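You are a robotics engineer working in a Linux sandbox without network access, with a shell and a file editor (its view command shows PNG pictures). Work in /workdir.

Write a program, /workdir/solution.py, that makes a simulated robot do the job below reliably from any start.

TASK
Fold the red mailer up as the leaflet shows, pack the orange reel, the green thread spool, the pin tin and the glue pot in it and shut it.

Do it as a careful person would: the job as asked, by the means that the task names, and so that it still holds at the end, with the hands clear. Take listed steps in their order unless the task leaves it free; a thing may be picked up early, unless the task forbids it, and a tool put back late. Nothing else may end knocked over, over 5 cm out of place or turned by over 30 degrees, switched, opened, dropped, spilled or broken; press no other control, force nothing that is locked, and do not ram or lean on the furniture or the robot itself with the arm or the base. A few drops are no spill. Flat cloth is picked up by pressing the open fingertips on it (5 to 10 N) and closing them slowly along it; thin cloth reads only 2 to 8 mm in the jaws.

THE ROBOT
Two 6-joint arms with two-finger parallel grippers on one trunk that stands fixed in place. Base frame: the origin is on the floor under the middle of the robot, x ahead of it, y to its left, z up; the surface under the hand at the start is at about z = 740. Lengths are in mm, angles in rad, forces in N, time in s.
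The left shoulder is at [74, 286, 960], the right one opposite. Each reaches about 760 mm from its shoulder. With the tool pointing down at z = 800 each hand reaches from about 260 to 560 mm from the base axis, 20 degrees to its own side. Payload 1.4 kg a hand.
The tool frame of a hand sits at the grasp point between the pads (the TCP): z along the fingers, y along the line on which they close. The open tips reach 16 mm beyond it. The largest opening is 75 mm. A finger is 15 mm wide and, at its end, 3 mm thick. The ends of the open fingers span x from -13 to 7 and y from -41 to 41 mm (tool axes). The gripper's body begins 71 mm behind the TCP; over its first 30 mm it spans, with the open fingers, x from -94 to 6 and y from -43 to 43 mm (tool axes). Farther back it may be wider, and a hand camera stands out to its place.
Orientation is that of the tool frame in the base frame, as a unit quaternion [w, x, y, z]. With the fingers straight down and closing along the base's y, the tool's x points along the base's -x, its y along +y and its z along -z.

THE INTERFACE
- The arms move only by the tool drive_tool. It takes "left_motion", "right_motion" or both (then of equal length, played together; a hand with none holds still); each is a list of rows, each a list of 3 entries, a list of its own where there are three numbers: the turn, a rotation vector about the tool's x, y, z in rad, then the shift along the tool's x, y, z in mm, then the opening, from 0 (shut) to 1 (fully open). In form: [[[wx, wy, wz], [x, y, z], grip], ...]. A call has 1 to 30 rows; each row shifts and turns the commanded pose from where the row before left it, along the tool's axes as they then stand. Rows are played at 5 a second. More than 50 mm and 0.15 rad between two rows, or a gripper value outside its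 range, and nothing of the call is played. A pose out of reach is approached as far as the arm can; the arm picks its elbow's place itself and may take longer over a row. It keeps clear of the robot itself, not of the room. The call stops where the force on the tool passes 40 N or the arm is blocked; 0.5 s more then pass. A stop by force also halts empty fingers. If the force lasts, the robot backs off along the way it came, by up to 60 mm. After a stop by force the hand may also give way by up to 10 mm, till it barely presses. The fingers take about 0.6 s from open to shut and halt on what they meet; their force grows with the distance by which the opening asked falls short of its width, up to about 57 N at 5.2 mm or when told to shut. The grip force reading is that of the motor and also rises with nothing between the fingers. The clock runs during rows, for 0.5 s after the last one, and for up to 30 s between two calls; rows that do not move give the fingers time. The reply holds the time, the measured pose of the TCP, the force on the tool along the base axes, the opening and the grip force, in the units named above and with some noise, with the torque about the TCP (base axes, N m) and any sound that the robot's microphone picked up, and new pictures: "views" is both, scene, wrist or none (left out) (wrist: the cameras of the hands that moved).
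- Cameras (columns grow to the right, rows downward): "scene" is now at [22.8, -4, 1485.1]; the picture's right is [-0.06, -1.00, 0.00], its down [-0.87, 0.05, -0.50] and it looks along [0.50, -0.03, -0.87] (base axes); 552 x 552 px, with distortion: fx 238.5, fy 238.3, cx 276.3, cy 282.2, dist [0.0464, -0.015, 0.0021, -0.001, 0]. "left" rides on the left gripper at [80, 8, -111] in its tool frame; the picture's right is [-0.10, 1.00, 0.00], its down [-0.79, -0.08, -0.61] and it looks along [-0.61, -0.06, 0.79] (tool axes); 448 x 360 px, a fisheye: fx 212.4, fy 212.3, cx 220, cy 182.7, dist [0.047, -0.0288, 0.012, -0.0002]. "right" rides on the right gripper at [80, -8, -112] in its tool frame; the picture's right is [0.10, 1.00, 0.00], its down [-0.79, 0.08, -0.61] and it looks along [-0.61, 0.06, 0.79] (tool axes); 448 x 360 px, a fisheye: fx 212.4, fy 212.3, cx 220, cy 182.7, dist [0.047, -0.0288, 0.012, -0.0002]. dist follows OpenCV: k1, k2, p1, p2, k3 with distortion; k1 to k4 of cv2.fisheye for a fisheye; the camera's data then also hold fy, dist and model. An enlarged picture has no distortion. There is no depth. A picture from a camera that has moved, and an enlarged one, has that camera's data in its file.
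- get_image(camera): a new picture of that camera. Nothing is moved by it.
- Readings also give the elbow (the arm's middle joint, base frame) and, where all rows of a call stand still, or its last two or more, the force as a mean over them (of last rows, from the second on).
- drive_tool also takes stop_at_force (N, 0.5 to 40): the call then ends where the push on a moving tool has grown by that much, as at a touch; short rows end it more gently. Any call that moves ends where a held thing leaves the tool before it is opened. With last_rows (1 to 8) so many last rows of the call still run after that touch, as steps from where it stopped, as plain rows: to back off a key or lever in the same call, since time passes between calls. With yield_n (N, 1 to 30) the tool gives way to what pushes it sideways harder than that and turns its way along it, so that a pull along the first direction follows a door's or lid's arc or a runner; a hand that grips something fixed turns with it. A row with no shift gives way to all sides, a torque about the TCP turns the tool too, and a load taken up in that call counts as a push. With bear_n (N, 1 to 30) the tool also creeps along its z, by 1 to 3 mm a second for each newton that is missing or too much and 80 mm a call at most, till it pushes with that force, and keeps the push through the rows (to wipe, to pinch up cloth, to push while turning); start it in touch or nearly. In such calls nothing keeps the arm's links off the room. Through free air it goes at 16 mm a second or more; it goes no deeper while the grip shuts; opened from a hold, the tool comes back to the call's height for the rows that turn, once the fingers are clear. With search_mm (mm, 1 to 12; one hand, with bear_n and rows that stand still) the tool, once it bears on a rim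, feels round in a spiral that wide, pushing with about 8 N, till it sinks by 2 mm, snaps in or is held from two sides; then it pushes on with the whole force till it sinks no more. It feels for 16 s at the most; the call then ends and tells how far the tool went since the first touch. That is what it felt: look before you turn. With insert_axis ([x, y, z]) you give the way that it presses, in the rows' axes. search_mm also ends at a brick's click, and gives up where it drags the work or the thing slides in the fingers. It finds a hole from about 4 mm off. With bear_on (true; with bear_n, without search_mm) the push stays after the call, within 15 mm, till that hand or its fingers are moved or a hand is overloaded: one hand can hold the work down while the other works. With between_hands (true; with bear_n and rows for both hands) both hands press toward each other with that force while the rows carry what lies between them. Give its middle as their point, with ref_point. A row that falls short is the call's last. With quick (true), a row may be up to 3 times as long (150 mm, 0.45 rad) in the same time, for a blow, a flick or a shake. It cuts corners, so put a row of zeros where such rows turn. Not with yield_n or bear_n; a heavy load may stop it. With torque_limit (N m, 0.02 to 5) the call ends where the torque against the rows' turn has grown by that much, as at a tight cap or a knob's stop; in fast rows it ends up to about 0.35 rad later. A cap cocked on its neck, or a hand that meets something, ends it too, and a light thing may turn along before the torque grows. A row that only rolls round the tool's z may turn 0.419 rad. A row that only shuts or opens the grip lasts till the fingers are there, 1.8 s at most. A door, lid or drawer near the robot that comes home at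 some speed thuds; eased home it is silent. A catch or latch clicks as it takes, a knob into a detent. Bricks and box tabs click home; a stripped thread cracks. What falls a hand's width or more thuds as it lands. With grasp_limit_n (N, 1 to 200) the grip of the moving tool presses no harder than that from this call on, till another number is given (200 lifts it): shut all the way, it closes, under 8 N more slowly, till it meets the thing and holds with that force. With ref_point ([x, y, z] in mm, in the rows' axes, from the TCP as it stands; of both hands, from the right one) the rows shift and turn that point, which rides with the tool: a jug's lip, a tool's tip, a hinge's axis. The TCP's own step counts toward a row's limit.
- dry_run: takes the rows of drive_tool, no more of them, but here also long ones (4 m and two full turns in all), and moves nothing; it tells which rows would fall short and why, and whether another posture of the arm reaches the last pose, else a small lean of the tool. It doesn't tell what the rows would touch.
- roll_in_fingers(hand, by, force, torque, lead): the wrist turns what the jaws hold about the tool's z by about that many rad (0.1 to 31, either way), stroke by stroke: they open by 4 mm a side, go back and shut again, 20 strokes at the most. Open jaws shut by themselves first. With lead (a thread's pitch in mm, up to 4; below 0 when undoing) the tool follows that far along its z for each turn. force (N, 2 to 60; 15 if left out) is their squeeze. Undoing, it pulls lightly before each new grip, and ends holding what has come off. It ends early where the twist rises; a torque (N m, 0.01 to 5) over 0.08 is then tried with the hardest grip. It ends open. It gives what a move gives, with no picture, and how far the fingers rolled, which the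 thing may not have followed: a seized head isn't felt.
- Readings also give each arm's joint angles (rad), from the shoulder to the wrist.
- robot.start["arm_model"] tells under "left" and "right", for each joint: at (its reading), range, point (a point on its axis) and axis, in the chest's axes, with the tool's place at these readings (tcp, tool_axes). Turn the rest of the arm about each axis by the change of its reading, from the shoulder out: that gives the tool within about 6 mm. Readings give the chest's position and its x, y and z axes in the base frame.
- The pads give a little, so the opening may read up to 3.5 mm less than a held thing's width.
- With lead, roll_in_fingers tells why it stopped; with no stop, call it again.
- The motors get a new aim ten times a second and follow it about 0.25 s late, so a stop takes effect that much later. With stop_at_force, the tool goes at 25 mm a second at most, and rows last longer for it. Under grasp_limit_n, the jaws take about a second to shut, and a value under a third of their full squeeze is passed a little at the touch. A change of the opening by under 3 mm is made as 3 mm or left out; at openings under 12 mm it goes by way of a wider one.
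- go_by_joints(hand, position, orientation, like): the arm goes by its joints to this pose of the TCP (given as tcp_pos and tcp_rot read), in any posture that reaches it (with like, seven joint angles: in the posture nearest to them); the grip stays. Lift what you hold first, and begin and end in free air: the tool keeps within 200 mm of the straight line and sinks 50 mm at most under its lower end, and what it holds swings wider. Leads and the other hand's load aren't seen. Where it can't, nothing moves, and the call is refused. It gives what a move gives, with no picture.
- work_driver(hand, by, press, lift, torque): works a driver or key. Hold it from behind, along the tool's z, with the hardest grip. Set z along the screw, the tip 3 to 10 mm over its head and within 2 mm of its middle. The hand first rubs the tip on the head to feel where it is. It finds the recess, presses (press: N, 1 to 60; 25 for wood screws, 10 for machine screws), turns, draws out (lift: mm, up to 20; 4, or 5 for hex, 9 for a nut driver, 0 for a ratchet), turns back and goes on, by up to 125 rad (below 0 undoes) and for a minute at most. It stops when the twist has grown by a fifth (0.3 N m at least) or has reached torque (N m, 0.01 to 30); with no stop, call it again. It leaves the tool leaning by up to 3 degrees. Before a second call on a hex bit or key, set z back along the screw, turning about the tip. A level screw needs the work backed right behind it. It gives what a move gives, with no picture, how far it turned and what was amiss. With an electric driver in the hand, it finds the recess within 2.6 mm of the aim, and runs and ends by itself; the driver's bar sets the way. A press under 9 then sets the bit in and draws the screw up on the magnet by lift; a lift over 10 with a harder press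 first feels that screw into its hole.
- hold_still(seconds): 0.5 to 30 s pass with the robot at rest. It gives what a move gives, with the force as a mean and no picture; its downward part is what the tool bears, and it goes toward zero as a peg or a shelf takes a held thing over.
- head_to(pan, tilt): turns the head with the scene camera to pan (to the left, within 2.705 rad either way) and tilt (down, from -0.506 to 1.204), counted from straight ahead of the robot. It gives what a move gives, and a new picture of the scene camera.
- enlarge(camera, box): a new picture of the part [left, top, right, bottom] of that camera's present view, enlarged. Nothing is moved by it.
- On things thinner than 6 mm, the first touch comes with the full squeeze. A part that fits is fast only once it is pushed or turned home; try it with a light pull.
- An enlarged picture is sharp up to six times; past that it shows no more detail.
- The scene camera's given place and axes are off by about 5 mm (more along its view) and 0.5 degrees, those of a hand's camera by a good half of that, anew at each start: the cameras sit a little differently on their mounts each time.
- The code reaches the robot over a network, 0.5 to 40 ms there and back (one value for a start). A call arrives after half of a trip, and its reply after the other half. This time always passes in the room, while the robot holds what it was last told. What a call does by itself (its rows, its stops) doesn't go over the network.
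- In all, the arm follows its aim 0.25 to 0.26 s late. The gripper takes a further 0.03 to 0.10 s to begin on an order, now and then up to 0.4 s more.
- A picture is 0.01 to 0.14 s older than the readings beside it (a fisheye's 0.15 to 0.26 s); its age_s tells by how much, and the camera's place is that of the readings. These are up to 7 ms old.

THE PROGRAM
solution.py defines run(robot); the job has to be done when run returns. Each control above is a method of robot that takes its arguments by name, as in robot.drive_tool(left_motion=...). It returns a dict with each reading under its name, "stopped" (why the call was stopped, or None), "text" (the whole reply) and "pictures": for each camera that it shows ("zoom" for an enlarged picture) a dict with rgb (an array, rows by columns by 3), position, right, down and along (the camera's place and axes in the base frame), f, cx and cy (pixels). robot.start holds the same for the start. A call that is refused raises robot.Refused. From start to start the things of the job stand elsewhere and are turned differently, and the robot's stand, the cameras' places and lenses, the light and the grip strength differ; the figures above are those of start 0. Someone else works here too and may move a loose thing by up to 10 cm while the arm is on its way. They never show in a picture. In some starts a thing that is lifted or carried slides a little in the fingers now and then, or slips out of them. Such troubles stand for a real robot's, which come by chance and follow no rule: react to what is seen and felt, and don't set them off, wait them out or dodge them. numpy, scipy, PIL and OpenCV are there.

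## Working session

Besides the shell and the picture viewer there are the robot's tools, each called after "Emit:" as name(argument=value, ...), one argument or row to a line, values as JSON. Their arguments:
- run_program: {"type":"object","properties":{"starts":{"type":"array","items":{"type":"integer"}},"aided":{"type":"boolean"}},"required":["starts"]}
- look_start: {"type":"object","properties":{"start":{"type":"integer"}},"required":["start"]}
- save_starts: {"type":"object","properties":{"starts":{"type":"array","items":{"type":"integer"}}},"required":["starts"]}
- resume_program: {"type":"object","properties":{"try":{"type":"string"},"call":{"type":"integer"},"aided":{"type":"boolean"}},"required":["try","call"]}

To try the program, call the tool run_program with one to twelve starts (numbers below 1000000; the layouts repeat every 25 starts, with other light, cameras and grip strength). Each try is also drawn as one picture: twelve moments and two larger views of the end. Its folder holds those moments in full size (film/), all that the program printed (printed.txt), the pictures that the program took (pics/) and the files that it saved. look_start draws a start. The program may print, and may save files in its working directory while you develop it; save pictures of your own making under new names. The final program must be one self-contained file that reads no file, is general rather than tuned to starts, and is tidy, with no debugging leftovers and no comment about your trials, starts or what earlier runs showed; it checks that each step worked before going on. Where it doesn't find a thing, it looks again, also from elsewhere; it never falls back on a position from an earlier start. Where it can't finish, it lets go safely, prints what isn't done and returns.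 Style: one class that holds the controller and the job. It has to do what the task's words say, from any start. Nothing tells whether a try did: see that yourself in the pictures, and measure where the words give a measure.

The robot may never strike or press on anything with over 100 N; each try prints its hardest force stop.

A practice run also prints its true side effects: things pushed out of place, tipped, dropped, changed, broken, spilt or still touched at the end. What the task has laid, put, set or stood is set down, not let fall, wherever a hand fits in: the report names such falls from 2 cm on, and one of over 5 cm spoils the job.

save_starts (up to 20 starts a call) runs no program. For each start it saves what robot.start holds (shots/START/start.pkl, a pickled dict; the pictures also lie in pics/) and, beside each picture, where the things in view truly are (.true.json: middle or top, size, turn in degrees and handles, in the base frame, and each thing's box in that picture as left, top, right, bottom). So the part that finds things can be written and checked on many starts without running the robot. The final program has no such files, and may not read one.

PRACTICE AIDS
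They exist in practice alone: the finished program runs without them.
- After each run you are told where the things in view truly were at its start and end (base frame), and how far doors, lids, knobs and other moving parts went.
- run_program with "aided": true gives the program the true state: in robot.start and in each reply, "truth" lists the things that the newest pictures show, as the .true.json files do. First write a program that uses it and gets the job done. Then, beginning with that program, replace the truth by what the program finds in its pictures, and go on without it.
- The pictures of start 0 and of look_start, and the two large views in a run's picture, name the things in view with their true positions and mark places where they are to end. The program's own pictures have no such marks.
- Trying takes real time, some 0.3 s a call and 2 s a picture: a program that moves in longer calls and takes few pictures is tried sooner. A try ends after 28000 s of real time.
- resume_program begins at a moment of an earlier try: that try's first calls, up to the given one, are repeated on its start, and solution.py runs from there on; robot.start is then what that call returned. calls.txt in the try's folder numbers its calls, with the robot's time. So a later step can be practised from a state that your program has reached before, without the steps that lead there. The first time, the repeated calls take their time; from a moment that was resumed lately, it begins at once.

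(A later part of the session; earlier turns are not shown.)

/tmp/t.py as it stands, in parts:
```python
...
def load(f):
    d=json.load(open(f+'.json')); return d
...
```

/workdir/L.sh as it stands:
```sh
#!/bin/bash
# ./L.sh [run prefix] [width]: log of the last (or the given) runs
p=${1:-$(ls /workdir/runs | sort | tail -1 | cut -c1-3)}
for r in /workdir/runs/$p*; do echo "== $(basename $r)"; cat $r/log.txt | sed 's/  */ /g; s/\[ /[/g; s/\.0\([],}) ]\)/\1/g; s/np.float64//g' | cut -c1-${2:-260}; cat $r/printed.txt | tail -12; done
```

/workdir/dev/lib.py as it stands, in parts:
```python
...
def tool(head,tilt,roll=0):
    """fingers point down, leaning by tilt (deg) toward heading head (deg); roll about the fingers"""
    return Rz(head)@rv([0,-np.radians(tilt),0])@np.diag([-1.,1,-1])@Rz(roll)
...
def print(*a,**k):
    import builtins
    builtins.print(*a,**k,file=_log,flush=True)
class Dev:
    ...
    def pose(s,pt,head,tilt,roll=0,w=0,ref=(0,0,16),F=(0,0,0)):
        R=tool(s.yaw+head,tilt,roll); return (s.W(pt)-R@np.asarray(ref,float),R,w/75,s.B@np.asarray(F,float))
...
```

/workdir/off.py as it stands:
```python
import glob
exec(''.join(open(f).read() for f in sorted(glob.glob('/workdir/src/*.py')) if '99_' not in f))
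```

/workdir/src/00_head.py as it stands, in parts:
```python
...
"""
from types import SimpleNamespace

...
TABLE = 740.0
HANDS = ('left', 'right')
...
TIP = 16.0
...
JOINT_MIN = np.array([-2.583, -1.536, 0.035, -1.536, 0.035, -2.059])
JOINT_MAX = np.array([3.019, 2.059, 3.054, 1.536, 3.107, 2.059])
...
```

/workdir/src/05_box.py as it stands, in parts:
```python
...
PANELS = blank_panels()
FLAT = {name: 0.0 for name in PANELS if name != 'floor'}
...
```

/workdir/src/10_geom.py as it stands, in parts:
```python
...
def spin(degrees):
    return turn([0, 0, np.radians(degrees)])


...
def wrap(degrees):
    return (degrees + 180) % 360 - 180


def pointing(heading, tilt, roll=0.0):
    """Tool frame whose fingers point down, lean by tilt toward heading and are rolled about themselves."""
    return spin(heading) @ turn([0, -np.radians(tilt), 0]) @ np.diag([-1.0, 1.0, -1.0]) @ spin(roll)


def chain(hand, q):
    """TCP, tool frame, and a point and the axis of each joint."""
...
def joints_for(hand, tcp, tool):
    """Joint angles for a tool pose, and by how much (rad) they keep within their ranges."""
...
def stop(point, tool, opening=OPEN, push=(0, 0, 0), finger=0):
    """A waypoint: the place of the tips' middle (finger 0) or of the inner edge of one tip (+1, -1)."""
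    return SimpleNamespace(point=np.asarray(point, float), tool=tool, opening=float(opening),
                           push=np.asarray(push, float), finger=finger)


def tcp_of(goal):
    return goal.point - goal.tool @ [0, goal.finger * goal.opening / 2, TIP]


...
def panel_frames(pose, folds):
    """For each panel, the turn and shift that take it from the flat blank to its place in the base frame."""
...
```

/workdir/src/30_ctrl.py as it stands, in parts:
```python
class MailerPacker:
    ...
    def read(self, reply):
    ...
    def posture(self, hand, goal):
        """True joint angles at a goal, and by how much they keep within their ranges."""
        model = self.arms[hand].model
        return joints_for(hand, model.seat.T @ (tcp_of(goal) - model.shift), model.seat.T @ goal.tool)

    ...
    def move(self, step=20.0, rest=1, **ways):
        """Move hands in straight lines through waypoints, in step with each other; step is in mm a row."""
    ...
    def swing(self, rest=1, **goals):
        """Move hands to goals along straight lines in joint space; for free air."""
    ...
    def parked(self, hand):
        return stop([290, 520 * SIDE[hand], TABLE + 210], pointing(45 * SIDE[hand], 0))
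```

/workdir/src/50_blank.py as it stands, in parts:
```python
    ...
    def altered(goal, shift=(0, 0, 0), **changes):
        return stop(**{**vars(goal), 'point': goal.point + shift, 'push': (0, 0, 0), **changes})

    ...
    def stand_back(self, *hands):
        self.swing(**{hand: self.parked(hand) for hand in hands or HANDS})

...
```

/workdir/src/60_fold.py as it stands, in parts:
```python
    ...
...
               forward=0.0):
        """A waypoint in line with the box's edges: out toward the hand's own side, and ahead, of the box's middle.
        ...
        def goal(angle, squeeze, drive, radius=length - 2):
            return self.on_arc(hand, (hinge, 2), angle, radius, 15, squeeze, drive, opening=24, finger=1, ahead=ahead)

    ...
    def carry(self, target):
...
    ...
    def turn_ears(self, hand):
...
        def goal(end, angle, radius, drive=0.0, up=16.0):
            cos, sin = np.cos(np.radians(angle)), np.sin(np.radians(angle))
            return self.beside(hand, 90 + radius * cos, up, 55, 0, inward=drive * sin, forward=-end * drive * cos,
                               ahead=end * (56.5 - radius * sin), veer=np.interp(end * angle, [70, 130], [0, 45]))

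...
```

```bash
cd /workdir && cat src/40_see.py src/50_blank.py
```

```text
    # ---------------------------------------------------------------- seeing

    def at(self, point):
        """A point of the box frame in the base frame."""
        return spin(self.pose[2]) @ point + [self.pose[0], self.pose[1], TABLE]

    def overview(self):
        self.head = camera(self.call('get_image', camera='scene')['pictures']['scene'])
        return colours(nudged(self.head, self.head_error))

    def close_up(self, points, margin=20):
        """An enlarged picture from the head that takes in these points."""
        pixels = project(nudged(self.head, self.head_error), points)
        half = min(np.ptp(pixels, axis=0).max() / 2 + margin, 270)
        middle = np.clip((pixels.min(0) + pixels.max(0)) / 2, half, len(self.head.rgb) - half)
        box = [int(value) for value in (*(middle - half), *(middle + half))]
        picture = self.call('enlarge', camera='scene', box=box)['pictures']['zoom']
        return colours(nudged(camera(picture), self.head_error))

    def find_blank(self):
        """Find the flat blank anywhere on the table."""
        view = self.overview()
        grid = np.stack(np.meshgrid(np.arange(60, 900, 4.0), np.arange(-700, 700, 4.0), [TABLE + CARD]), -1)[:, :, 0]
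        card = (sample(view.card.astype('f4'), project(view, grid)) > 0.5).astype('u1')
        _, labels, stats, _ = cv2.connectedComponentsWithStats(card)
        if stats[1:, cv2.CC_STAT_AREA].max(initial=0) < 3000:
            return False
        middle = grid[labels == 1 + stats[1:, cv2.CC_STAT_AREA].argmax()].mean(0)
        poses = [np.r_[(middle - spin(yaw) @ [0, 57, 0])[:2], yaw] for yaw in range(-180, 180, 3)]
        self.pose = max(poses, key=lambda pose: (silhouette(view, pose, FLAT) * (view.card - 0.5)).sum())
        self.survey()
        return self.align_head()

    def align_head(self):
        """Correct the head camera so that its last picture shows the flat blank where it is known to lie."""
        change, count, share = fit_rim(lambda trial: (nudged(self.view, trial), self.pose, FLAT),
                                       np.array([8, 8, 8, 0.01, 0.01, 0.01]), (20, 10, 6, 4, 3))
        self.head_error = self.head_error + change
        self.log('head', self.head_error[:3], np.degrees(self.head_error[3:]), count, round(share, 2))  #DBG
        return count > 120 and share > 0.85

    def survey(self, loose=None, view=None):
        """Look where the mailer is now, and how far the loose panels are folded, each within its given range.

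        Tells whether that fits the picture well.
        """
        loose = loose or {}
        view = view or self.close_up(np.vstack(corners(self.pose, self.folds)), 30)
        evidence = cv2.resize(view.card.astype('f4') - view.bare, None, fx=0.25, fy=0.25, interpolation=cv2.INTER_AREA)
        ranges = np.array([50, 50, 25, *loose.values()], float)

        def state(change):
            folds = {**self.folds, **{name: self.folds[name] + part for name, part in zip(loose, change[3:])}}
            return self.pose + change[:3], folds

        def overlap(change):
            return (silhouette(view, *state(change), 0.25) * evidence).sum() - 10 * ((change / ranges) ** 2).sum()

        rough = np.zeros(len(ranges))
        for size in (1.0, 1.0, 0.4, 0.4, 0.15):
            for step in np.diag(ranges) * size / 5:
                rough = max((rough + count * step for count in range(-5, 6)), key=overlap)
        fine, count, share = fit_rim(lambda change: (view, *state(rough + change)), ranges / 5, (10, 6, 4, 3))
        self.pose, self.folds = state(rough + fine)
        self.pose[2] = wrap(self.pose[2])
        self.view = view
        self.log('survey', self.pose, {k: round(float(self.folds[k])) for k in loose}, count, round(share, 2), self.told(loose))  #DBG
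        return count > 60 and share > 0.7

    def told(self, names=()):  #DBG
        m = self.truth.get('red mailer')  #DBG
        return '' if not m else f"| true {m['centre'][:2]} {m['yaw']} t{m['tilt']} " + ' '.join(f"{''.join(w[0] + ('' if w[0] not in 'fl' else w[1]) for w in t['name'].split()[2:])}={t['now']:.0f}" for t in self.reply.get('truth') or [] if 'now' in t and abs(t['now']) > 1.5)  #DBG

    # ---------------------------------------------------------------- calibrating

    def viewpoint(self, hand, place, heading, tilt):
        """A goal at this place and lean, rolled so that the hand's camera sees the blank."""
        def merit(goal):
            sight = self.at([0, 50, 0]) - goal.point - goal.tool @ [80, 0, -127]
            return goal.tool @ [-0.45, 0, 0.89] @ sight / np.linalg.norm(sight) - 9 * (self.posture(hand, goal)[1] < 0.2)

        return max((stop(place, pointing(heading, tilt, roll)) for roll in range(-180, 180, 10)), key=merit)

    def hand_view(self, hand, picture=None):
        """A picture from a hand, with its camera where it truly is."""
        arm = self.arms[hand]
        view = on_hand(camera(picture or self.call('get_image', camera=hand)['pictures'][hand]), arm.read, arm.model)
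        tcp, tool = self.true_pose(hand)
        return colours(placed(view, tcp + tool @ view.place, tool @ view.axes))

    def sight_fingertips(self, hand):
        """The rays along which the hand's camera sees its open fingertips, in the tool frame as it is given."""
        picture = self.call('enlarge', camera=hand, box=[140, 110, 300, 240])['pictures']['zoom']
        view = on_hand(camera(picture), self.arms[hand].read, arm_model(hand, np.zeros(18)))
        apexes = [find_apex(view, project(view, APEX * [1, finger, 1])) for finger in (1, -1)]
        if all(apex is not None for apex in apexes):
            return view.place, ray(view, apexes) / np.linalg.norm(ray(view, apexes), axis=1, keepdims=True)

    def sight_blank(self, hand):
        """Where the hand's camera is, going by the blank in its picture."""
        arm = self.arms[hand]
        picture = self.call('get_image', camera=hand)['pictures'][hand]
        view = self.hand_view(hand, picture)
        change, count, share = fit_rim(lambda trial: (nudged(view, trial), self.pose, FLAT),
                                       np.array([15, 15, 15, 0.1, 0.1, 0.1]), (36, 26, 16, 10, 6, 4, 3))
        if share < 0.95 or count < 120: self.log('sight', hand, change[:3], np.degrees(change[3:]), count, round(share, 2))  #DBG
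        if count > 80 and share > 0.85:
            seen = nudged(view, change)
            return SimpleNamespace(q=arm.q, way=arm.way, weight=torques(hand, arm.q)[0], read=arm.read,
                                   given=camera(picture), place=seen.place, axes=seen.axes)

    def fit_arms(self, sights, tips):
        """Fit both arms, their cameras' mounts and the blank's pose to what the hands have seen."""
        spread = np.r_[ARM_SPREAD, ARM_SPREAD, 8, 8, 0.7]
        pivot = self.at([0, 0, 0])

        def misfit(figures):
            parts, blank = [figures / spread], spin(figures[38])
            for hand, own in zip(HANDS, np.split(figures[:36], 2)):
                model = arm_model(hand, own)
                for place, rays in tips[hand]:
                    offsets = APEX * [[1, 1, 1], [1, -1, 1]] - place - model.mount_shift
                    parts.append(np.cross(offsets, rays @ model.mount_turn.T).ravel() / 0.25)
                for sight in sights[hand]:
                    tcp, tool = true_pose(hand, model, sight.q, sight.way, sight.weight)
                    mount = on_hand(sight.given, sight.read, model)
                    seen_tool = blank @ sight.axes @ mount.axes.T
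                    seen_tcp = pivot + blank @ (sight.place - pivot) + [*figures[36:38], 0] - seen_tool @ mount.place
                    parts += [seen_tcp - tcp, 200 * between(tool, seen_tool)]
            return np.concatenate(parts)

        result = least_squares(misfit, np.zeros(39), loss='soft_l1', f_scale=2, x_scale=spread, max_nfev=12)
        for hand, own in zip(HANDS, np.split(result.x[:36], 2)):
            self.arms[hand].model = arm_model(hand, own)
            self.take_over(hand)
        self.figures = result.x  #DBG
        return result.x[36:], np.sqrt(np.mean(result.fun[39:] ** 2))

    def calibrate(self):
        """Learn the errors of both arms and of all cameras from pictures of the flat blank."""
        sights, tips = {hand: [] for hand in HANDS}, {hand: [] for hand in HANDS}
        for hand in HANDS:
            side = SIDE[hand]
            for index, (x, y, z, heading, tilt) in enumerate(VIEWPOINTS):
                place = [x, side * y + 0.5 * self.pose[1], TABLE + z]
                self.swing(rest=2, **{hand: self.viewpoint(hand, place, side * heading, tilt)})
                sights[hand] += filter(None, [self.sight_blank(hand)])
                if len(tips[hand]) < 2:
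                    tips[hand] += filter(None, [self.sight_fingertips(hand)])
                if index in (0, 2) and sights[hand]:
                    self.fit_arms(sights, tips)
            self.swing(**{hand: self.parked(hand)})
        if min(map(len, sights.values())) < 5 or not all(tips.values()):
            return False
        before = self.pose
        if not self.survey() or np.abs(self.pose - before).max() > 1.5:
            return False
        correction, error = self.fit_arms(sights, tips)
        self.pose = before + correction
        for k in (0, 18): self.log('arm', np.degrees(self.figures[k:k + 6]), self.figures[k + 6:k + 9], np.degrees(self.figures[k + 9:k + 12]), self.figures[k + 12:k + 15])  #DBG
        self.log('calibrated', self.pose, 'error', round(error, 2))  #DBG
        return self.align_head() and error < 2

    # ---------------------------------------------------------------- placing the hands

    def boxed(self, point, heading, tilt, roll, opening=0.0, push=(0, 0, 0), finger=0):
        """A waypoint given in the box frame."""
        return stop(self.at(point), pointing(self.pose[2] + heading, tilt, roll), opening,
                    spin(self.pose[2]) @ push, finger)

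    def reaching(self, hand, point, least_tilt, **options):
        """A waypoint with the hand leaning away from its shoulder, no more than its reach calls for."""
        heading = np.degrees(np.arctan2(point[1] - 300 * SIDE[hand], point[0] - 60))
        for tilt in range(least_tilt, 54, 2):
            goal = stop(point, pointing(heading, tilt), **options)
            if self.posture(hand, goal)[1] > 0.1:
                break
        return goal

    @staticmethod
    def altered(goal, shift=(0, 0, 0), **changes):
        return stop(**{**vars(goal), 'point': goal.point + shift, 'push': (0, 0, 0), **changes})

    def land(self, over=110, **goals):
        """Bring hands down on their goals from above, gently, and let them push as the goals ask."""
        self.swing(rest=0, **{hand: self.altered(goal, (0, 0, over)) for hand, goal in goals.items()})
        self.move(15, rest=0, **{hand: self.altered(goal, (0, 0, 12)) for hand, goal in goals.items()})
        self.move(4, **{hand: [self.altered(goal), goal] for hand, goal in goals.items()})

    def rise(self, *hands, by=110):
        """Ease off and lift hands straight up."""
        self.move(10, rest=0, **{hand: self.altered(self.arms[hand].goal, (0, 0, 6)) for hand in hands})
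        self.move(22, rest=0, **{hand: self.altered(self.arms[hand].goal, (0, 0, by)) for hand in hands})

    def stand_back(self, *hands):
        self.swing(**{hand: self.parked(hand) for hand in hands or HANDS})

    def where(self, hand, tag=''):  #DBG
        a = self.arms[hand]; B = spin(self.pose[2]).T; p = self.fingertip(hand, a.goal.finger)  #DBG
        self.log(tag, hand[0], B @ (p - self.at([0, 0, 0])), 'e', B @ (p - a.goal.point), 'F', B @ a.force, 'w', a.width)  #DBG

    def checkpoint(self, name):  #DBG
        state = {k: v for k, v in vars(self).items() if k not in ('robot', 'logfile', 'view', 'reply', 'trace')}  #DBG
        state['head'] = SimpleNamespace(**{**vars(self.head), 'rgb': np.zeros((len(self.head.rgb), 1, 1), 'u1')})  #DBG
        pickle.dump(state, open(f'ck_{name}.pkl', 'wb')); self.log('== checkpoint', name)  #DBG

    def restore(self):  #DBG
        import base64, zlib  #DBG
        vars(self).update(pickle.loads(zlib.decompress(base64.b64decode(STATE)))); self.read(self.robot.start)  #DBG

    def peek(self, tag=''):  #DBG
        self.close_up(np.vstack(corners(self.pose, self.folds)), 10); self.log(tag, self.told())  #DBG

    # ---------------------------------------------------------------- sliding the flat blank

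    def slide_blank(self, target):
        """Slide and turn the flat blank to a pose, in strokes, under a fingertip of each hand."""
        spots = np.array([(x, y, CARD) for x in range(-195, 196, 15) for y in range(-90, 256, 15)
                          if (abs(x) < 75 or 100 < abs(x) < 125 and y < 100 or abs(x) > 100 and abs(y) < 35)])
        for _ in range(9):
            wanted = np.r_[target[:2] - self.pose[:2], wrap(target[2] - self.pose[2])]
            if np.abs(wanted / [14, 20, 5]).max() < 1:
                return True
            stroke = wanted / np.ceil(np.abs(wanted / [150, 150, 65]).max())
            shares = np.linspace(0, 1, 7)
            tracks = np.array([spots @ axes.T + origin for axes, origin in
                               (panel_frames(self.pose + share * stroke, FLAT)['floor'] for share in shares)])
            costs = [np.abs(tracks[..., :2] - [410, 110 * SIDE[hand]]).max(0) @ [1, 1]
                     + 1000 * (tracks[..., 0].min(0) < self.table_edge + 20) for hand in HANDS]
            apart = (tracks[:, :, None, 1] - tracks[:, None, :, 1]).min(0)
            chosen = np.unravel_index(np.argmin(costs[0][:, None] + costs[1] + 1000 * (apart < 170)), apart.shape)
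            ways = {}
            for hand, spot in zip(HANDS, chosen):
                track = tracks[:, spot]
                drags = np.gradient(track, axis=0)
                drags *= 5.5 / (np.linalg.norm(drags, axis=1, keepdims=True) + 0.3)
                ways[hand] = [self.reaching(hand, point, 20, opening=0, push=drag + [0, 0, -7])
                              for point, drag in zip(track, drags)]
            self.land(**{hand: self.altered(way[0], push=(0, 0, -7)) for hand, way in ways.items()})
            self.move(8, **ways)
            for _ in range(2):
                lags = {hand: (way[-1].point - self.fingertip(hand)) * [1, 1, 0] for hand, way in ways.items()}
                if max(map(np.linalg.norm, lags.values())) > 6:
                    self.move(4, **{hand: self.altered(self.arms[hand].goal, 0.8 * lag, push=ways[hand][-1].push)
                                    for hand, lag in lags.items()})
            self.pose = self.pose + stroke
            self.rise(*HANDS)
            self.stand_back()
            if not (self.survey() or self.find_blank()):
                return False
        return False
```

```bash
cd /workdir && cat src/60_fold.py; cat ex/p1.py ex/d1.py; cat mont.py
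```

```text
    # ---------------------------------------------------------------- folding

    def beside(self, hand, out, up, tilt, opening=0.0, finger=0, inward=0.0, lift=0.0, ahead=0.0, roll=90, veer=0,
               forward=0.0):
        """A waypoint in line with the box's edges: out toward the hand's own side, and ahead, of the box's middle.

        The hand leans inward, turned forward by veer. With roll 90 its fingers are one behind the other,
        the outer one being finger 1; with roll 0 they are side by side.
        """
        side, axes = SIDE[hand], spin((self.pose[2] + 45) % 90 - 45)
        return stop(self.at([0, 0, 0]) + axes @ [ahead, side * out, up],
                    axes @ pointing(side * (veer - 90), tilt, -side * roll), opening,
                    axes @ [forward, -side * inward, lift], side * finger)

    def on_arc(self, hand, hinge, angle, radius, tilt, squeeze=0.0, drive=0.0, **options):
        """A waypoint on an arc round a hinge (out, up), pushing toward the hinge (squeeze) and along the arc (drive)."""
        cos, sin = np.cos(np.radians(angle)), np.sin(np.radians(angle))
        return self.beside(hand, hinge[0] + radius * cos, hinge[1] + radius * sin, tilt,
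                           inward=squeeze * cos + drive * sin, lift=drive * cos - squeeze * sin, **options)

    def polar(self, hand, hinge, finger=0):
        """Angle and radius of a fingertip about a hinge (out, up)."""
        side, axes = SIDE[hand], spin((self.pose[2] + 45) % 90 - 45)
        _, out, up = axes.T @ (self.fingertip(hand, side * finger) - self.at([0, 0, 0])) * [1, side, 1] - [0, *hinge]
        return np.degrees(np.arctan2(up, out)), np.hypot(out, up)

    def pry(self, hand, hinge, length, need, ahead=0.0):
        """Crease a flat panel up by the friction of a fingertip on its edge; need is the force that this takes."""
        def goal(angle, squeeze, drive, radius=length - 2):
            return self.on_arc(hand, (hinge, 2), angle, radius, 15, squeeze, drive, opening=24, finger=1, ahead=ahead)

        self.land(60, **{hand: goal(-2, 0, -4, length + 9)})
        self.move(3, rest=0, **{hand: [goal(-2, 5, -4), goal(-2, 15, -4)]})
        self.move(3, **{hand: [goal(2, 15, 2), goal(12, 15, need)]})
        for _ in range(6):
            angle, radius = self.polar(hand, (hinge, 2), 1)
            self.where(hand, f'pry {angle:.0f} {radius:.1f}')  #DBG
            if angle > 42 or radius < length - 9:
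                break
            self.move(4, **{hand: goal(angle + 13, np.interp(angle, [10, 40], [14, 10]), need + 1.2)})
        self.move(5, **{hand: [goal(angle, 0, need), goal(angle, 0, 0, length + 8), goal(20, 0, 0, length + 22)]})

    def crush(self, hand, hinge, until, tilt, ahead=0.0):
        """Press a panel that leans inward further down, harder and harder, till it is folded that far."""
        for press in (7, 9, 11, 13, 15, 18):
            goal = self.on_arc(hand, hinge, until + 4, 48, tilt, ahead=ahead)
            self.move(4, **{hand: self.altered(goal, push=(0, 0, -press))})
            self.where(hand, f'crush {self.polar(hand, hinge)[0] % 360:.0f}'); self.peek()  #DBG
            if self.polar(hand, hinge)[0] % 360 > until - 4:
                break

    def hold(self, hand, out, tilt, ahead=0.0, brace=3.0):
        """Hold the card down under shut fingers."""
        self.land(**{hand: self.beside(hand, out, CARD, tilt, lift=-25, ahead=ahead)})
        self.move(4, rest=0, **{hand: self.beside(hand, out, CARD, tilt, lift=-25, ahead=ahead, inward=brace)})

    def lift_flap(self):
        """Crease the tuck flap up a little, so that a finger gets under the lid."""
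        self.hold('left', -165, 40, brace=6)
        self.pry('right', 225.2, 52.8, 3.2)
        self.rise(*HANDS)
        self.stand_back()
        self.folds['flap'] = 25
        self.survey({'flap': 40})

    def raise_walls(self):
        """Fold the front and the back wall well past upright, so that they stay up."""
        def front(angle, radius, tilt=35, drive=0.0):
            return self.on_arc('left', (56.5, 2), angle, radius, tilt, 0, drive, ahead=-25)

        def back(angle, radius, tilt, drive=0.0):
            return self.on_arc('right', (56.5, 2), angle, radius, tilt, 0, drive)

        self.hold('right', 30, 45, -25)
        self.pry('left', 56.5, 58.5, 4.5, -25)
        self.move(8, rest=0, left=[front(8, 76), front(6, 50)])
        self.move(5, left=[front(25, 47, 35, 4), front(50, 47, 40, 4), front(75, 47, 50, 4), front(100, 47, 58, 4),
                           front(120, 48, 62, 4), front(140, 49, 62, 7)])
        self.move(4, left=self.altered(front(152, 46, 62), push=(0, 0, -9)))
        self.where('left', 'pressed'); self.peek()  #DBG
        self.rise('right')
        self.where('left', 'alone'); self.peek()  #DBG
        flap = np.radians(self.folds['flap'])
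        depth = 163 + 52.8 * (np.cos(flap) - 0.55 * np.sin(flap))
        self.land(right=back(0.5, 232, 54))
        for way in ([back(0.5, depth, 54), back(7, depth - 10, 64, 1), back(20, 172, 68, 1.3)],
                    [back(35, 155, 68, 1.3), back(50, 145, 68, 1.3), back(70, 120, 62, 1.5), back(85, 80, 55, 2)],
                    [back(98, 52, 50, 3), back(115, 48, 42, 4)], [back(134, 47, 32, 5)]):
            self.move(6, right=way)
            self.where('right', 'raise'); self.peek()  #DBG
        self.move(6, right=self.altered(back(138, 46, 28), push=(0, 0, -6)))
        self.move(10, left=[front(135, 49, 62, 1), front(105, 48, 62), front(70, 48, 62), front(20, 130, 55)])
        self.peek()  #DBG
        self.crush('right', (56.5, 2), 155, 28)
        self.move(8, rest=0, right=[back(130, 50, 38, 1), back(100, 52, 48), back(70, 56, 50), back(50, 130, 45)])
        self.rise('left')
        self.stand_back()
        self.folds.update({'front': 88, 'back': 88, **{ear: -18 for ear in EARS}})
        self.survey({'back': 30, 'front': 20, **{ear: 20 for ear in EARS}})

    def carry(self, target):
        """Take the box by its front wall and slide it to a pose."""
        def way(lean, roll):
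            start, end = self.pose, self.pose + [*(target - self.pose)[:2], wrap(target[2] - self.pose[2])]
            return [stop(spin(yaw) @ [0, -56.5, 30] + [x, y, TABLE], pointing(yaw, lean, roll), 0)
                    for x, y, yaw in np.linspace(start, end, 7)]

        options = [(hand, way(lean, roll)) for hand in HANDS for lean in (0, 15, -15) for roll in (0, 180)]
        hand, goals = max(options, key=lambda option: min(self.posture(option[0], goal)[1] for goal in option[1]))
        self.swing(rest=0, **{hand: self.altered(self.parked(hand), (0, 0, 60))})
        self.swing(rest=0, **{hand: self.altered(goals[0], (0, 0, 170), opening=50)})
        self.move(12, **{hand: self.altered(goals[0], opening=50)})
        self.move(10, rest=2, **{hand: goals[0]})
        self.where(hand, 'gripped'); self.peek()  #DBG
        self.move(12, **{hand: [self.altered(goal, (0, 0, 2)) for goal in goals]})
        self.pose = np.array(target, float)
        self.move(10, **{hand: self.altered(goals[-1], opening=40)})
        self.move(20, rest=0, **{hand: self.altered(goals[-1], (0, 0, 130), opening=40)})
        self.stand_back(hand)
        return self.survey({'back': 20, 'front': 10})

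    def turn_ears(self, hand):
        """Sweep both ears on this hand's side inward, well past square, while the other hand holds the floor."""
        def goal(end, angle, radius, drive=0.0, up=16.0):
            cos, sin = np.cos(np.radians(angle)), np.sin(np.radians(angle))
            return self.beside(hand, 90 + radius * cos, up, 55, 0, inward=drive * sin, forward=-end * drive * cos,
                               ahead=end * (56.5 - radius * sin), veer=np.interp(end * angle, [70, 130], [0, 45]))

        other = OTHER[hand]
        self.land(**{other: self.beside(other, 25, CARD, 35, 44, lift=-20, roll=0, ahead=0)})
        self.where(other, 'hold')  #DBG
        for end in (1, -1):
            self.swing(rest=0, **{hand: goal(end, -20, 110, up=100)})
            self.move(15, rest=0, **{hand: [goal(end, -30, 85), goal(end, -45, 50)]})
            self.move(5, **{hand: [goal(end, angle, 40, 2) for angle in (-15, 15, 45)]})
            self.where(hand, 'ear45'); self.peek()  #DBG
            self.move(5, **{hand: [goal(end, angle, 40, 2) for angle in (70, 95, 120, 145)]})
            self.where(hand, 'ear145'); self.peek()  #DBG
            self.move(10, rest=0, **{hand: [goal(end, 115, 42), goal(end, 80, 42), goal(end, 45, 60),
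                                            goal(end, 25, 110, up=100)]})
            self.folds['back ear' if end > 0 else 'front ear', -SIDE[hand]] = 82
        self.rise(other)
        self.stand_back()
        self.survey()

def run(robot):
    j=MailerPacker(robot); j.restore()
    j.folds.update({'back':88,'front':88,'lid':0,'flap':21,**{e:-18 for e in EARS}})
    j.survey({'back': 30, 'front': 20, **{ear: 20 for ear in EARS}})
    for w,roll in ((75,0),(0,0),(75,-90)):
        g=stop([330,-250,1100],pointing(30,75,roll),w); j.swing(right=g,rest=3); j.close_up(np.array([g.point,g.point-200*g.tool[:,2]]),25)
    j.stand_back()
    j.carry(np.array([390,0,-90.])); j.checkpoint('A')
    j.turn_ears('right'); j.turn_ears('left'); j.checkpoint('ears')

def run(robot):
    j=MailerPacker(robot); j.table_edge=300
    j.call('head_to',pan=0,tilt=1.0)
    j.stand_back()
    for h in HANDS: j.anchor(h)
    j.log(j.find_blank()); j.log(j.calibrate())
    j.log(j.slide_blank(np.array([400,30,180.]))); j.checkpoint('B')
    j.fold_front('left'); j.checkpoint('front')
    j.fold_back('right')
    j.raise_back('right'); j.checkpoint('back')
import sys,glob,os
from PIL import Image,ImageDraw
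# usage: mont.py run pattern[,pattern] cols size
run=sorted(glob.glob('/workdir/runs/*'))[-1] if sys.argv[1]=='last' else sorted(glob.glob('/workdir/runs/'+sys.argv[1]+'*'))[-1]
fs=sorted(sum([glob.glob(run+'/pics/'+p+'.png')+glob.glob(run+'/'+p+'.png') for p in sys.argv[2].split(',')],[]))
cols=int(sys.argv[3]); S=int(sys.argv[4])
if len(sys.argv)>5: fs=eval('fs['+sys.argv[5]+']')
ims=[Image.open(f).convert('RGB') for f in fs]
H=max(int(m.size[1]*S/m.size[0]) for m in ims)
W=Image.new('RGB',(S*cols,H*((len(fs)+cols-1)//cols)))
for i,(f,m) in enumerate(zip(fs,ims)):
    m=m.resize((S,int(m.size[1]*S/m.size[0])),Image.LANCZOS).point(lambda v:int(255*(v/255)**0.7))
    ImageDraw.Draw(m).text((3,3),os.path.basename(f)[:-4],fill=(0,255,255))
    W.paste(m,((i%cols)*S,(i//cols)*H))
W.save('/workdir/pics/m1.png'); print(run,len(fs),W.size)
```

View /workdir/start0/pics/000_scene.png

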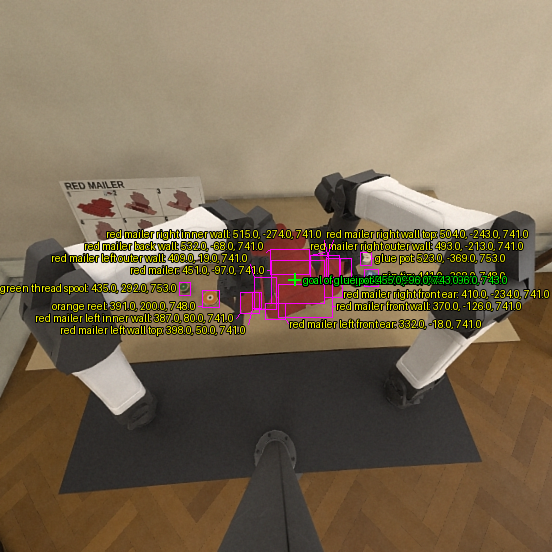

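```bash
cd /workdir && ls runs runs/025_start24 runs/025_start24/pics pics shots | head -120; ./L.sh 025; nproc; free -g
```

```text
pics:
m1.png

runs:
003_start24
004_start24
005_start17
005_start24
006_start24
006_start49
007_start24
008_start24
009_start24
010_start24
011_start24
012_start24
013_start24
014_start0
014_start13
014_start2
014_start20
015_start0
015_start20
016_start24
017_start24
018_start24
019_start24
020_start24
021_start24
022_start24
023_start24
024_start24
025_start24
026_start24

runs/025_start24:
calls.txt
ck_back.pkl
ck_flap.pkl
film
film.png
log.txt
pics
printed.txt
solution.py

runs/025_start24/pics:
093_zoom.json
093_zoom.png
113_zoom.json
113_zoom.png
133_zoom.json
133_zoom.png
136_zoom.json
136_zoom.png
142_zoom.json
142_zoom.png
145_zoom.json
145_zoom.png
147_zoom.json
147_zoom.png
149_zoom.json
149_zoom.png
153_zoom.json
153_zoom.png
155_zoom.json
155_zoom.png
157_zoom.json
157_zoom.png
159_zoom.json
159_zoom.png
161_zoom.json
161_zoom.png
163_zoom.json
163_zoom.png
165_zoom.json
165_zoom.png
171_zoom.json
171_zoom.png

shots:
0
1
10
11
12
13
14
15
16
17
18
19
2
20
21
22
23
24
3
4
5
6
7
8
9
== 025_start24
#73 !! None 3.31 times; it has an f, cx and cy of its own
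#82 pry 11 50.4 r [2.6 274.6 11.8] e [2.6 -0.3 -0.8] F [0.8 17.3 -5.1] w 25.4
#83 pry 21 51 r [2.4 272.9 19.9] e [2.4 1.4 -2.9] F [-0.6 14.8 -3.7] w 25.3
#84 pry 32 50.9 r [2.1 268.5 28.8] e [2.1 1. -1.3] F [1.2 15.8 0.2] w 25.1
#85 pry 46 51 r [1.2 261. 38.4] e [1.2 -0.3 0.6] F [-1.6 11.7 1.2] w 24.8
#90 survey [390.8 27.4 -176.3] {'flap': 23} 240 1 | true [391, 28] -176 t0 tfl=21
#90 == checkpoint flap
#99 pry 14 54.8 l [26.7 -109.7 14.8] e [1.7 2. 1.1] F [0.7 -17.2 -6. ] w 25.3
#100 pry 28 55.4 l [26.8 -105.6 27.7] e [1.8 1.5 0.5] F [0.7 -15.1 -3.7] w 25.0
#101 pry 44 56.8 l [26.3 -97.1 41.8] e [1.3 2.2 2.9] F [0.6 -12.2 0.2] w 24.8
#105 pressed l [27.1 -23. 26.8] e [2.1 -7.1 3.3] F [5. -6.1 15.9] w 0.0
#106 | true [391, 29] -176 t0 frw=146 rfre=-24 lefre=-24
#108 alone l [27.1 -22. 25.5] e [2.1 -6.1 1.9] F [4.4 -6.8 13.7] w 0.0
#109 | true [391, 28] -176 t0 frw=148 rfre=-28 lefre=-28
#113 raise r [1.6 221. 61.1] e [1.6 2.8 0.3] F [-4.9 4.9 -4.9] w 0.0
#114 | true [392, 28] -176 t0 tfl=25 frw=149 li=11 rfre=-29 bw=13 lefre=-29
#116 raise r [0.3 62.8 84.8] e [0.3 -0.7 3.1] F [5.4 3.7 2.6] w 0.0
#117 | true [392, 27] -176 t0 li=5 frw=149 bw=86 rfre=-31 tfl=22
#118 raise r [-0.4 27.4 52.6] e [-0.4 -8.8 7.1] F [6.3 4.3 3.5] w 0.0
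#119 | true [392, 27] -176 t0 frw=149 bw=122 rfre=-32 tfl=22
#120 raise r [-0.3 15.5 43.3] e [-0.3 -8.4 7.5] F [8. 6.4 5.6] w 0.0
#121 | true [392, 27] -176 t0 frw=149 bw=136 rfre=-32 rbe=-2 tfl=22 lebe=-2
#124 | true [392, 27] -176 t0 bw=138 frw=89 rbe=-5 lebe=-5 tfl=21
#125 crush 142 r [0.9 20.1 30.1] e [0.9 8.4 10.9] F [7.6 8.1 14.9] w 0.0
#126 | true [392, 27] -176 t0 bw=143 frw=89 tfl=21 rbe=-12 lebe=-12
#127 crush 144 r [1.4 19.2 28.7] e [1.4 7.5 9.5] F [4.3 5.1 14.9] w 0.0
#128 | true [392, 27] -176 t0 bw=145 frw=89 tfl=21 rbe=-18 lebe=-18
#129 crush 146 r [0.8 19.2 26.9] e [0.8 7.5 7.7] F [1.8 5. 16.3] w 0.0
#130 | true [392, 27] -176 t0 bw=147 frw=89 tfl=21 rbe=-23 lebe=-23
#131 crush 148 r [0.8 18.6 25.7] e [0.8 6.9 6.5] F [4.4 4.5 17.8] w 0.0
#132 | true [392, 27] -176 t0 bw=148 frw=89 tfl=21 rbe=-27 lebe=-27
#133 crush 149 r [0.9 18. 24.7] e [0.9 6.3 5.5] F [2.6 5. 19.9] w 0.0
#134 | true [392, 27] -176 t0 bw=150 frw=89 tfl=21 rbe=-31 lebe=-31
#135 crush 151 r [1. 18.1 23.4] e [1. 6.4 4.2] F [3.4 5.1 21.7] w 0.0
#136 | true [392, 27] -176 t0 bw=151 frw=89 tfl=21 rbe=-36 lebe=-36
#141 survey [390.6 35.3 -177.3] {'back': 74, 'lid': 94, 'flap': 81, 'front': 136} 187 0.69 | true [391, 33] -176 t0 
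#141 == checkpoint back
2
               total        used        free      shared  buff/cache   available
Mem:               3           0           3           0           0           3
Swap:              0           0           0
```

```bash
cd /workdir && python3 mont.py 025 '*_zoom' 4 380 '-8:' ; ls shots/24 shots/24/pics; cat shots/24/pics/*scene*.true.json | python3 -c "
import json,sys
for t in json.load(sys.stdin) if True else []: print(t)" | cut -c1-400
```

```text
/workdir/runs/025_start24 8 (1520, 760)
shots/24:
pics
start.pkl

shots/24/pics:
000_left.json
000_left.png
000_left.true.json
000_right.json
000_right.png
000_right.true.json
000_scene.json
000_scene.png
000_scene.true.json
time_s
things
```

View /workdir/pics/m1.png

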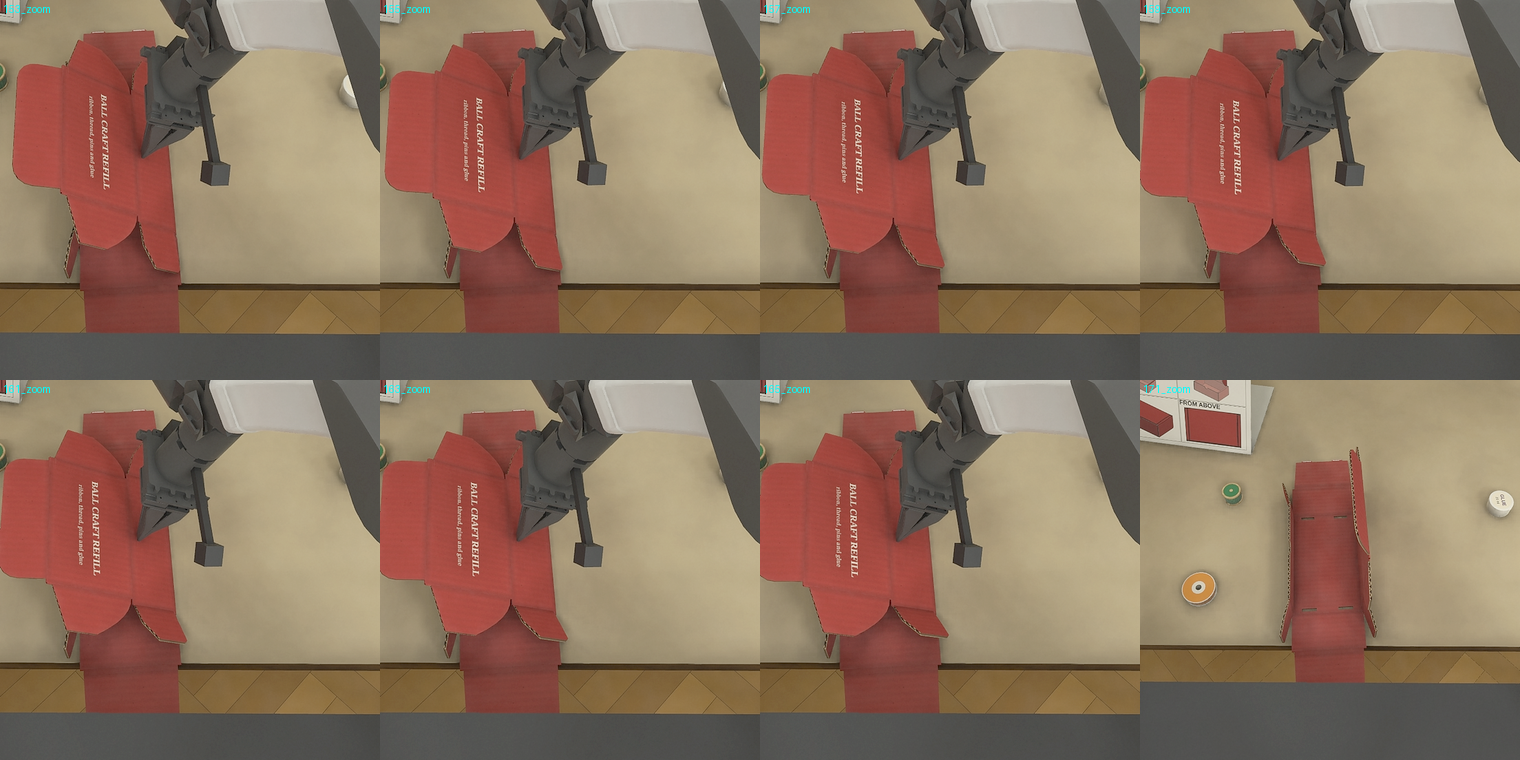

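```bash
cd /workdir && cat > dry.py <<'EOF'
exec(open('/workdir/off.py').read())
import inspect
from scipy.spatial import cKDTree
def slab(sections, n=6):
    """sections: (z, x0, x1, y0, y1); surface samples"""
    pts=[]
    for a,b in zip(sections,sections[1:]):
        for t in np.linspace(0,1,int(abs(b[0]-a[0])/n)+2):
            z,x0,x1,y0,y1=np.array(a)+t*(np.array(b)-np.array(a))
            xs=np.linspace(x0,x1,int((x1-x0)/n)+2); ys=np.linspace(y0,y1,int(abs(y1-y0)/n)+2)
            pts+=[(x,y,z) for x in xs for y in (y0,y1)]+[(x,y,z) for y in ys for x in (x0,x1)]
    return np.array(pts)
FING=np.vstack([slab([(16,-3,7,0,3),(0,-13,7,0,6),(-30,-45,7,0,10),(-60,-85,6,0,8)]),slab([(0,-8,4,0,6),(-55,-30,4,0,36),(-70,-30,4,0,36)])])
BODY=slab([(-71,-94,6,-43,43),(-101,-94,6,-43,43)],8)
CAM=np.vstack([slab([(-98,66,96,-20,20),(-130,66,96,-20,20)],8),np.linspace((-20,0,-125),(70,0,-115),12)])
def rod(a,b,r):
    d=(b-a)/np.linalg.norm(b-a); u=np.cross(d,[.3,.5,.81]); u/=np.linalg.norm(u); v=np.cross(d,u)
    t=np.linspace(0,2*np.pi,20,False)
    return (np.linspace(a,b,int(np.linalg.norm(b-a)/12)+2)[:,None]+r*(np.cos(t)[:,None]*u+np.sin(t)[:,None]*v)).reshape(-1,3)
def hull(hand,goal):
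    q,m=joints_for(hand,tcp_of(goal),goal.tool); tcp,tool,P,A=chain(hand,q); tcp,tool=tcp_of(goal),goal.tool
    f=np.vstack([(FING+[0,goal.opening/2,0])*[1,s,1] for s in (1,-1)])
    W=lambda p:p@tool.T+tcp
    return m,q,{'finger':W(f[f[:,2]<-8]),'body':W(BODY),'cam':W(CAM),
      'wrist':np.vstack([rod(W(np.array([-44,0,-101.])),P[4],30),rod(P[4]-40*A[4],P[4]+40*A[4],32),rod(P[3]-40*A[3],P[3]+40*A[3],34)]),'fore':rod(P[2],P[3],36)}
def gaps(pts,pose,folds):
    out={}
    for name,(axes,origin) in panel_frames(pose,folds).items():
        l=(pts-origin)@axes; o=cv2.convexHull(PANELS[name][2].astype('f4'))[:,0]; e=np.roll(o,-1,0)-o
        n=e[:,::-1]*[1,-1]/np.linalg.norm(e,axis=1,keepdims=True); n*=-np.sign(((o.mean(0)-o)*n).sum(1))[:,None]
        d=np.maximum((l[:,:2]@n.T-(o*n).sum(1)).max(1),0)
        out[name]=np.hypot(d,np.maximum(np.abs(l[:,2]-1.5)-1.5,0)).min()
    out['table']=pts[:,2].min()-TABLE
    return out
def nm(k): return k if isinstance(k,str) else k[0]+'+-'[k[1]<0]
class Dry(MailerPacker):
    limit=8; skip=('floor',)
    def __init__(s,pose,**folds):
        s.calls=0; s.truth={}; s.heard=''; s.table_edge=300
        s.arms={h:SimpleNamespace(model=SimpleNamespace(seat=np.eye(3),shift=np.zeros(3)),goal=s.parked(h),width=3,force=np.zeros(3)) for h in HANDS}
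        s.pose=np.array(pose,float); s.folds=dict(FLAT)
        for k in s.folds:
            n=(k if isinstance(k,str) else k[0]).split()[-1]
            if n in folds: s.folds[k]=folds[n]
    def log(s,*a): pass
    def survey(s,*a,**k): return True
    def peek(s,*a): pass
    def where(s,*a): pass
    def checkpoint(s,*a): pass
    def call(s,*a,**k): return {}
    def fingertip(s,h,finger=0):
        g=s.arms[h].goal; return tcp_of(g)+g.tool@[0,finger*g.opening/2,TIP]
    def check(s,h,g,worst):
        m,q,parts=hull(h,g)
        if m<worst.get(h[0]+'m',(9,))[0]: worst[h[0]+'m']=(m,int(np.minimum(q-JOINT_MIN,JOINT_MAX-q).argmin())+1)
        for p,pts in parts.items():
            for k,d in gaps(pts,s.pose,s.folds).items():
                if d<s.limit and k not in s.skip: key=f'{h[0]}.{p}/{nm(k)}'; worst[key]=min(worst.get(key,99),round(d))
        return np.vstack(list(parts.values()))
    def play(s,paths,rest=1,**o):
        worst={}
        for goals in zip(*paths.values()):
            for h,g in zip(paths,goals): s.arms[h].goal=g
            P={h:s.check(h,s.arms[h].goal,worst if h in paths else {}) for h in HANDS}
            d=cKDTree(P['left']).query(P['right'],distance_upper_bound=30)[0].min()
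            if d<25: worst['arms']=min(worst.get('arms',99),round(d))
        fr=[f for f in inspect.stack()[1:] if f.function not in ('move','swing','play','land','rise','stand_back')][0]
        ms={k:f'{v[0]:.2f}(j{v[1]})' for k,v in worst.items() if k in('lm','rm') and v[0]<0.1}
        rest={k:v for k,v in worst.items() if k not in('lm','rm')}
        if ms or rest: print(fr.function,fr.lineno,inspect.stack()[1].function,ms or '',str(rest).replace("'",''))
        return True
EOF
python3 - <<'EOF'
import re
s=open('/workdir/src/60_fold.py').read()
a=s.index('    def carry(self, target):'); b=s.index('    def turn_ears(self, hand):')
s=s[:a]+'''    def carry(self, target):
        """Take the box by its front wall and slide it to a pose, in as many grips as the wrist needs."""
        def grip(pose, roll):
            return stop(spin(pose[2]) @ [0, -56.5, 30] + [*pose[:2], TABLE], pointing(pose[2], 0, roll), 0)

        for _ in range(4):
            wanted = np.r_[target[:2] - self.pose[:2], wrap(target[2] - self.pose[2])]
            if np.abs(wanted / [10, 12, 4]).max() < 1:
                return True
            poses = np.linspace(self.pose, self.pose + wanted, 10)
            ways = [list(takewhile(lambda goal: self.posture('left', goal)[1] > 0.1,
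                                   (grip(pose, roll) for pose in poses))) for roll in (0, 180)]
            way = max(ways, key=len)
            self.swing(rest=0, left=self.altered(way[0], spin(self.pose[2]) @ [0, -60, 60], opening=40))
            self.move(12, left=[self.altered(way[0], (0, 0, 50), opening=40), self.altered(way[0], opening=40)])
            self.move(10, rest=2, left=way[0])
            self.where('left', 'gripped'); self.peek()  #DBG
            self.pose = poses[len(way) - 1]
            self.move(10, left=[self.altered(goal, (0, 0, 1)) for goal in way])
            self.move(10, left=self.altered(way[-1], opening=30))
            self.move(15, rest=0, left=[self.altered(way[-1], (0, 0, 50), opening=30),
                                        self.altered(way[-1], spin(self.pose[2]) @ [0, -60, 60], opening=30)])
            self.stand_back('left')
            self.survey({'back': 10})
        return False

'''+s[b:]
open('/workdir/src/60_fold.py','w').write(s)
h=open('/workdir/src/00_head.py').read().replace('from types import','from itertools import takewhile\nfrom types import')
open('/workdir/src/00_head.py','w').write(h)
EOF
cat > t.py <<'EOF'
exec(open('dry.py').read())
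j=Dry([391,33,-176],front=88,back=88,flap=21,ear=-16)
j.carry(np.array([390,0,-90.])); print(j.pose)
j.turn_ears('right'); j.turn_ears('left')
EOF
time python3 t.py
```

```text
carry 890 move  {l.finger/front: 0}
carry 893 move  {l.finger/wing-: 7, l.body/lid: 0, l.body/wing-: 0, l.wrist/flap: 2, l.finger/front: 0}
carry 894 move  {l.finger/front: 4}
carry 895 move {'lm': '0.08(j6)'} {}
carry 890 move  {l.finger/front: 0}
carry 893 move  {l.finger/front: 0}
carry 894 move  {l.finger/front: 4}
carry 897 swing  {l.finger/flap: 1, l.body/flap: 0}
[390.   0. -90.]
turn_ears 909 swing  {l.finger/wing-: 0, l.finger/lid: 0, l.finger/flap: 0, l.body/flap: 1}
turn_ears 909 move  {l.finger/lid: 0, l.finger/flap: 0, l.finger/wing-: 4, l.body/flap: 1, l.wrist/flap: 4, l.finger/front: 5, l.finger/back: 5}
turn_ears 909 move  {l.finger/front: 0, l.finger/back: 0, l.finger/lid: 0, l.finger/wing-: 4}
turn_ears 914 move  {r.finger/back ear+: 2}
turn_ears 916 move  {r.finger/back ear+: 6}
turn_ears 913 move  {r.finger/front ear+: 2}
turn_ears 914 move  {r.finger/front ear+: 1}
turn_ears 916 move  {r.finger/back ear+: 0, r.body/wing+: 0}
turn_ears 918 move  {r.finger/back ear+: 0, r.body/wing+: 0}
turn_ears 921 move  {l.finger/front: 0, l.finger/back: 0, l.finger/lid: 0, l.finger/wing-: 4}
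turn_ears 921 move  {l.finger/lid: 0, l.finger/wing-: 4, l.wrist/flap: 3, l.body/flap: 1, l.finger/flap: 0}
turn_ears 922 swing  {l.finger/lid: 0, l.finger/flap: 0, l.finger/wing-: 0}
turn_ears 909 swing  {r.finger/wing+: 0, r.finger/lid: 0, r.finger/flap: 0, r.body/flap: 1}
turn_ears 909 move  {r.finger/lid: 0, r.finger/flap: 0, r.finger/wing+: 4, r.body/flap: 1, r.wrist/flap: 3, r.finger/front: 5, r.finger/back: 5}
turn_ears 909 move  {r.finger/front: 0, r.finger/back: 0, r.finger/lid: 0, r.finger/wing+: 4}
turn_ears 914 move  {l.finger/back ear-: 2}
turn_ears 916 move  {l.finger/back ear-: 6}
turn_ears 913 move  {l.finger/front ear-: 2}
turn_ears 914 move  {l.finger/front ear-: 1}
turn_ears 916 move  {l.finger/back ear-: 0, l.body/wing-: 0}
turn_ears 918 move  {l.finger/back ear-: 0, l.body/wing-: 0}
turn_ears 921 move  {r.finger/front: 0, r.finger/back: 0, r.finger/lid: 0, r.finger/wing+: 4}
turn_ears 921 move  {r.finger/lid: 0, r.finger/wing+: 4, r.wrist/flap: 3, r.body/flap: 1, r.finger/flap: 0}
turn_ears 922 swing  {r.finger/lid: 0, r.finger/flap: 0, r.finger/wing+: 0}
real	0m16.879s
user	0m16.712s
sys	0m0.100s
```

```bash
cd /workdir && cat >> dry.py <<'EOF'
import itertools
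def search(j,hand,states,grid,skip=(),top=6,need=0.15):
    """states(**p) yields (goal, folds-update); prints the best parameter sets by least clearance"""
    res=[]
    for vals in itertools.product(*grid.values()):
        p=dict(zip(grid,vals)); S=list(states(**p)); m=min(joints_for(hand,tcp_of(g),g.tool)[1] for g,_ in S)
        if m<need: continue
        w=(99,'')
        for i,(g,f) in enumerate(S):
            parts=hull(hand,g)[2]; parts.pop('fore')
            for n,pts in parts.items():
                for k,d in gaps(pts,j.pose,{**j.folds,**f}).items():
                    if (n,k) not in skip and d<w[0]: w=(d,f'{n}/{nm(k)}@{i}')
            if len(res)>top and w[0]<res[top][0]: break
        res.append((round(float(w[0]),1),round(float(m),2),w[1],p)); res.sort(key=lambda r:-r[0])
    for r in res[:top]: print(r)
EOF
cat > t.py <<'EOF'
exec(open('dry.py').read())
j=Dry([390,0,-90],front=88,back=88,flap=21,ear=-16)
for end,name,other in ((1,'back ear',-16),(-1,'front ear',82)):
  def states(tilt,veer,roll,up):
    for a in (-25,15,60,100,130,152):
        c,s=np.cos(np.radians(a-6)),np.sin(np.radians(a-6))
        yield j.beside('right',90+42*c,up,tilt,ahead=end*(56.5-42*s),veer=veer,roll=roll),{(name,1):max(a,-16),('front ear' if end>0 else 'back ear',1):other}
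  print(name); search(j,'right',states,dict(tilt=[35,45,55,62],veer=[-20,0,15,30,45],roll=[-60,-30,0,30,60,90,120],up=[22]),skip={('finger',(name,1))})
EOF
time python3 t.py
```

```text
back ear
(10.5, 0.5, 'body/front ear+@4', {'tilt': 55, 'veer': 45, 'roll': 90, 'up': 22})
(8.6, 0.28, 'body/wing+@5', {'tilt': 35, 'veer': 45, 'roll': 120, 'up': 22})
(7.9, 0.57, 'body/wing+@5', {'tilt': 62, 'veer': 30, 'roll': 90, 'up': 22})
(6.9, 0.25, 'body/front ear+@4', {'tilt': 62, 'veer': 45, 'roll': 90, 'up': 22})
(6.4, 0.42, 'body/wing+@0', {'tilt': 45, 'veer': 30, 'roll': -60, 'up': 22})
(6.2, 0.51, 'finger/wing+@0', {'tilt': 55, 'veer': 30, 'roll': -30, 'up': 22})
front ear
(4.7, 0.48, 'finger/back ear+@4', {'tilt': 62, 'veer': 15, 'roll': 90, 'up': 22})
(4.0, 0.5, 'finger/back ear+@4', {'tilt': 55, 'veer': 15, 'roll': 90, 'up': 22})
(3.5, 0.47, 'finger/back ear+@3', {'tilt': 35, 'veer': -20, 'roll': 0, 'up': 22})
(3.4, 0.33, 'finger/back ear+@3', {'tilt': 45, 'veer': -20, 'roll': 0, 'up': 22})
(3.4, 0.47, 'finger/front@5', {'tilt': 55, 'veer': 15, 'roll': 60, 'up': 22})
(2.8, 0.53, 'body/wing+@4', {'tilt': 45, 'veer': 15, 'roll': 60, 'up': 22})
real	0m12.743s
user	0m12.741s
sys	0m0.116s
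```

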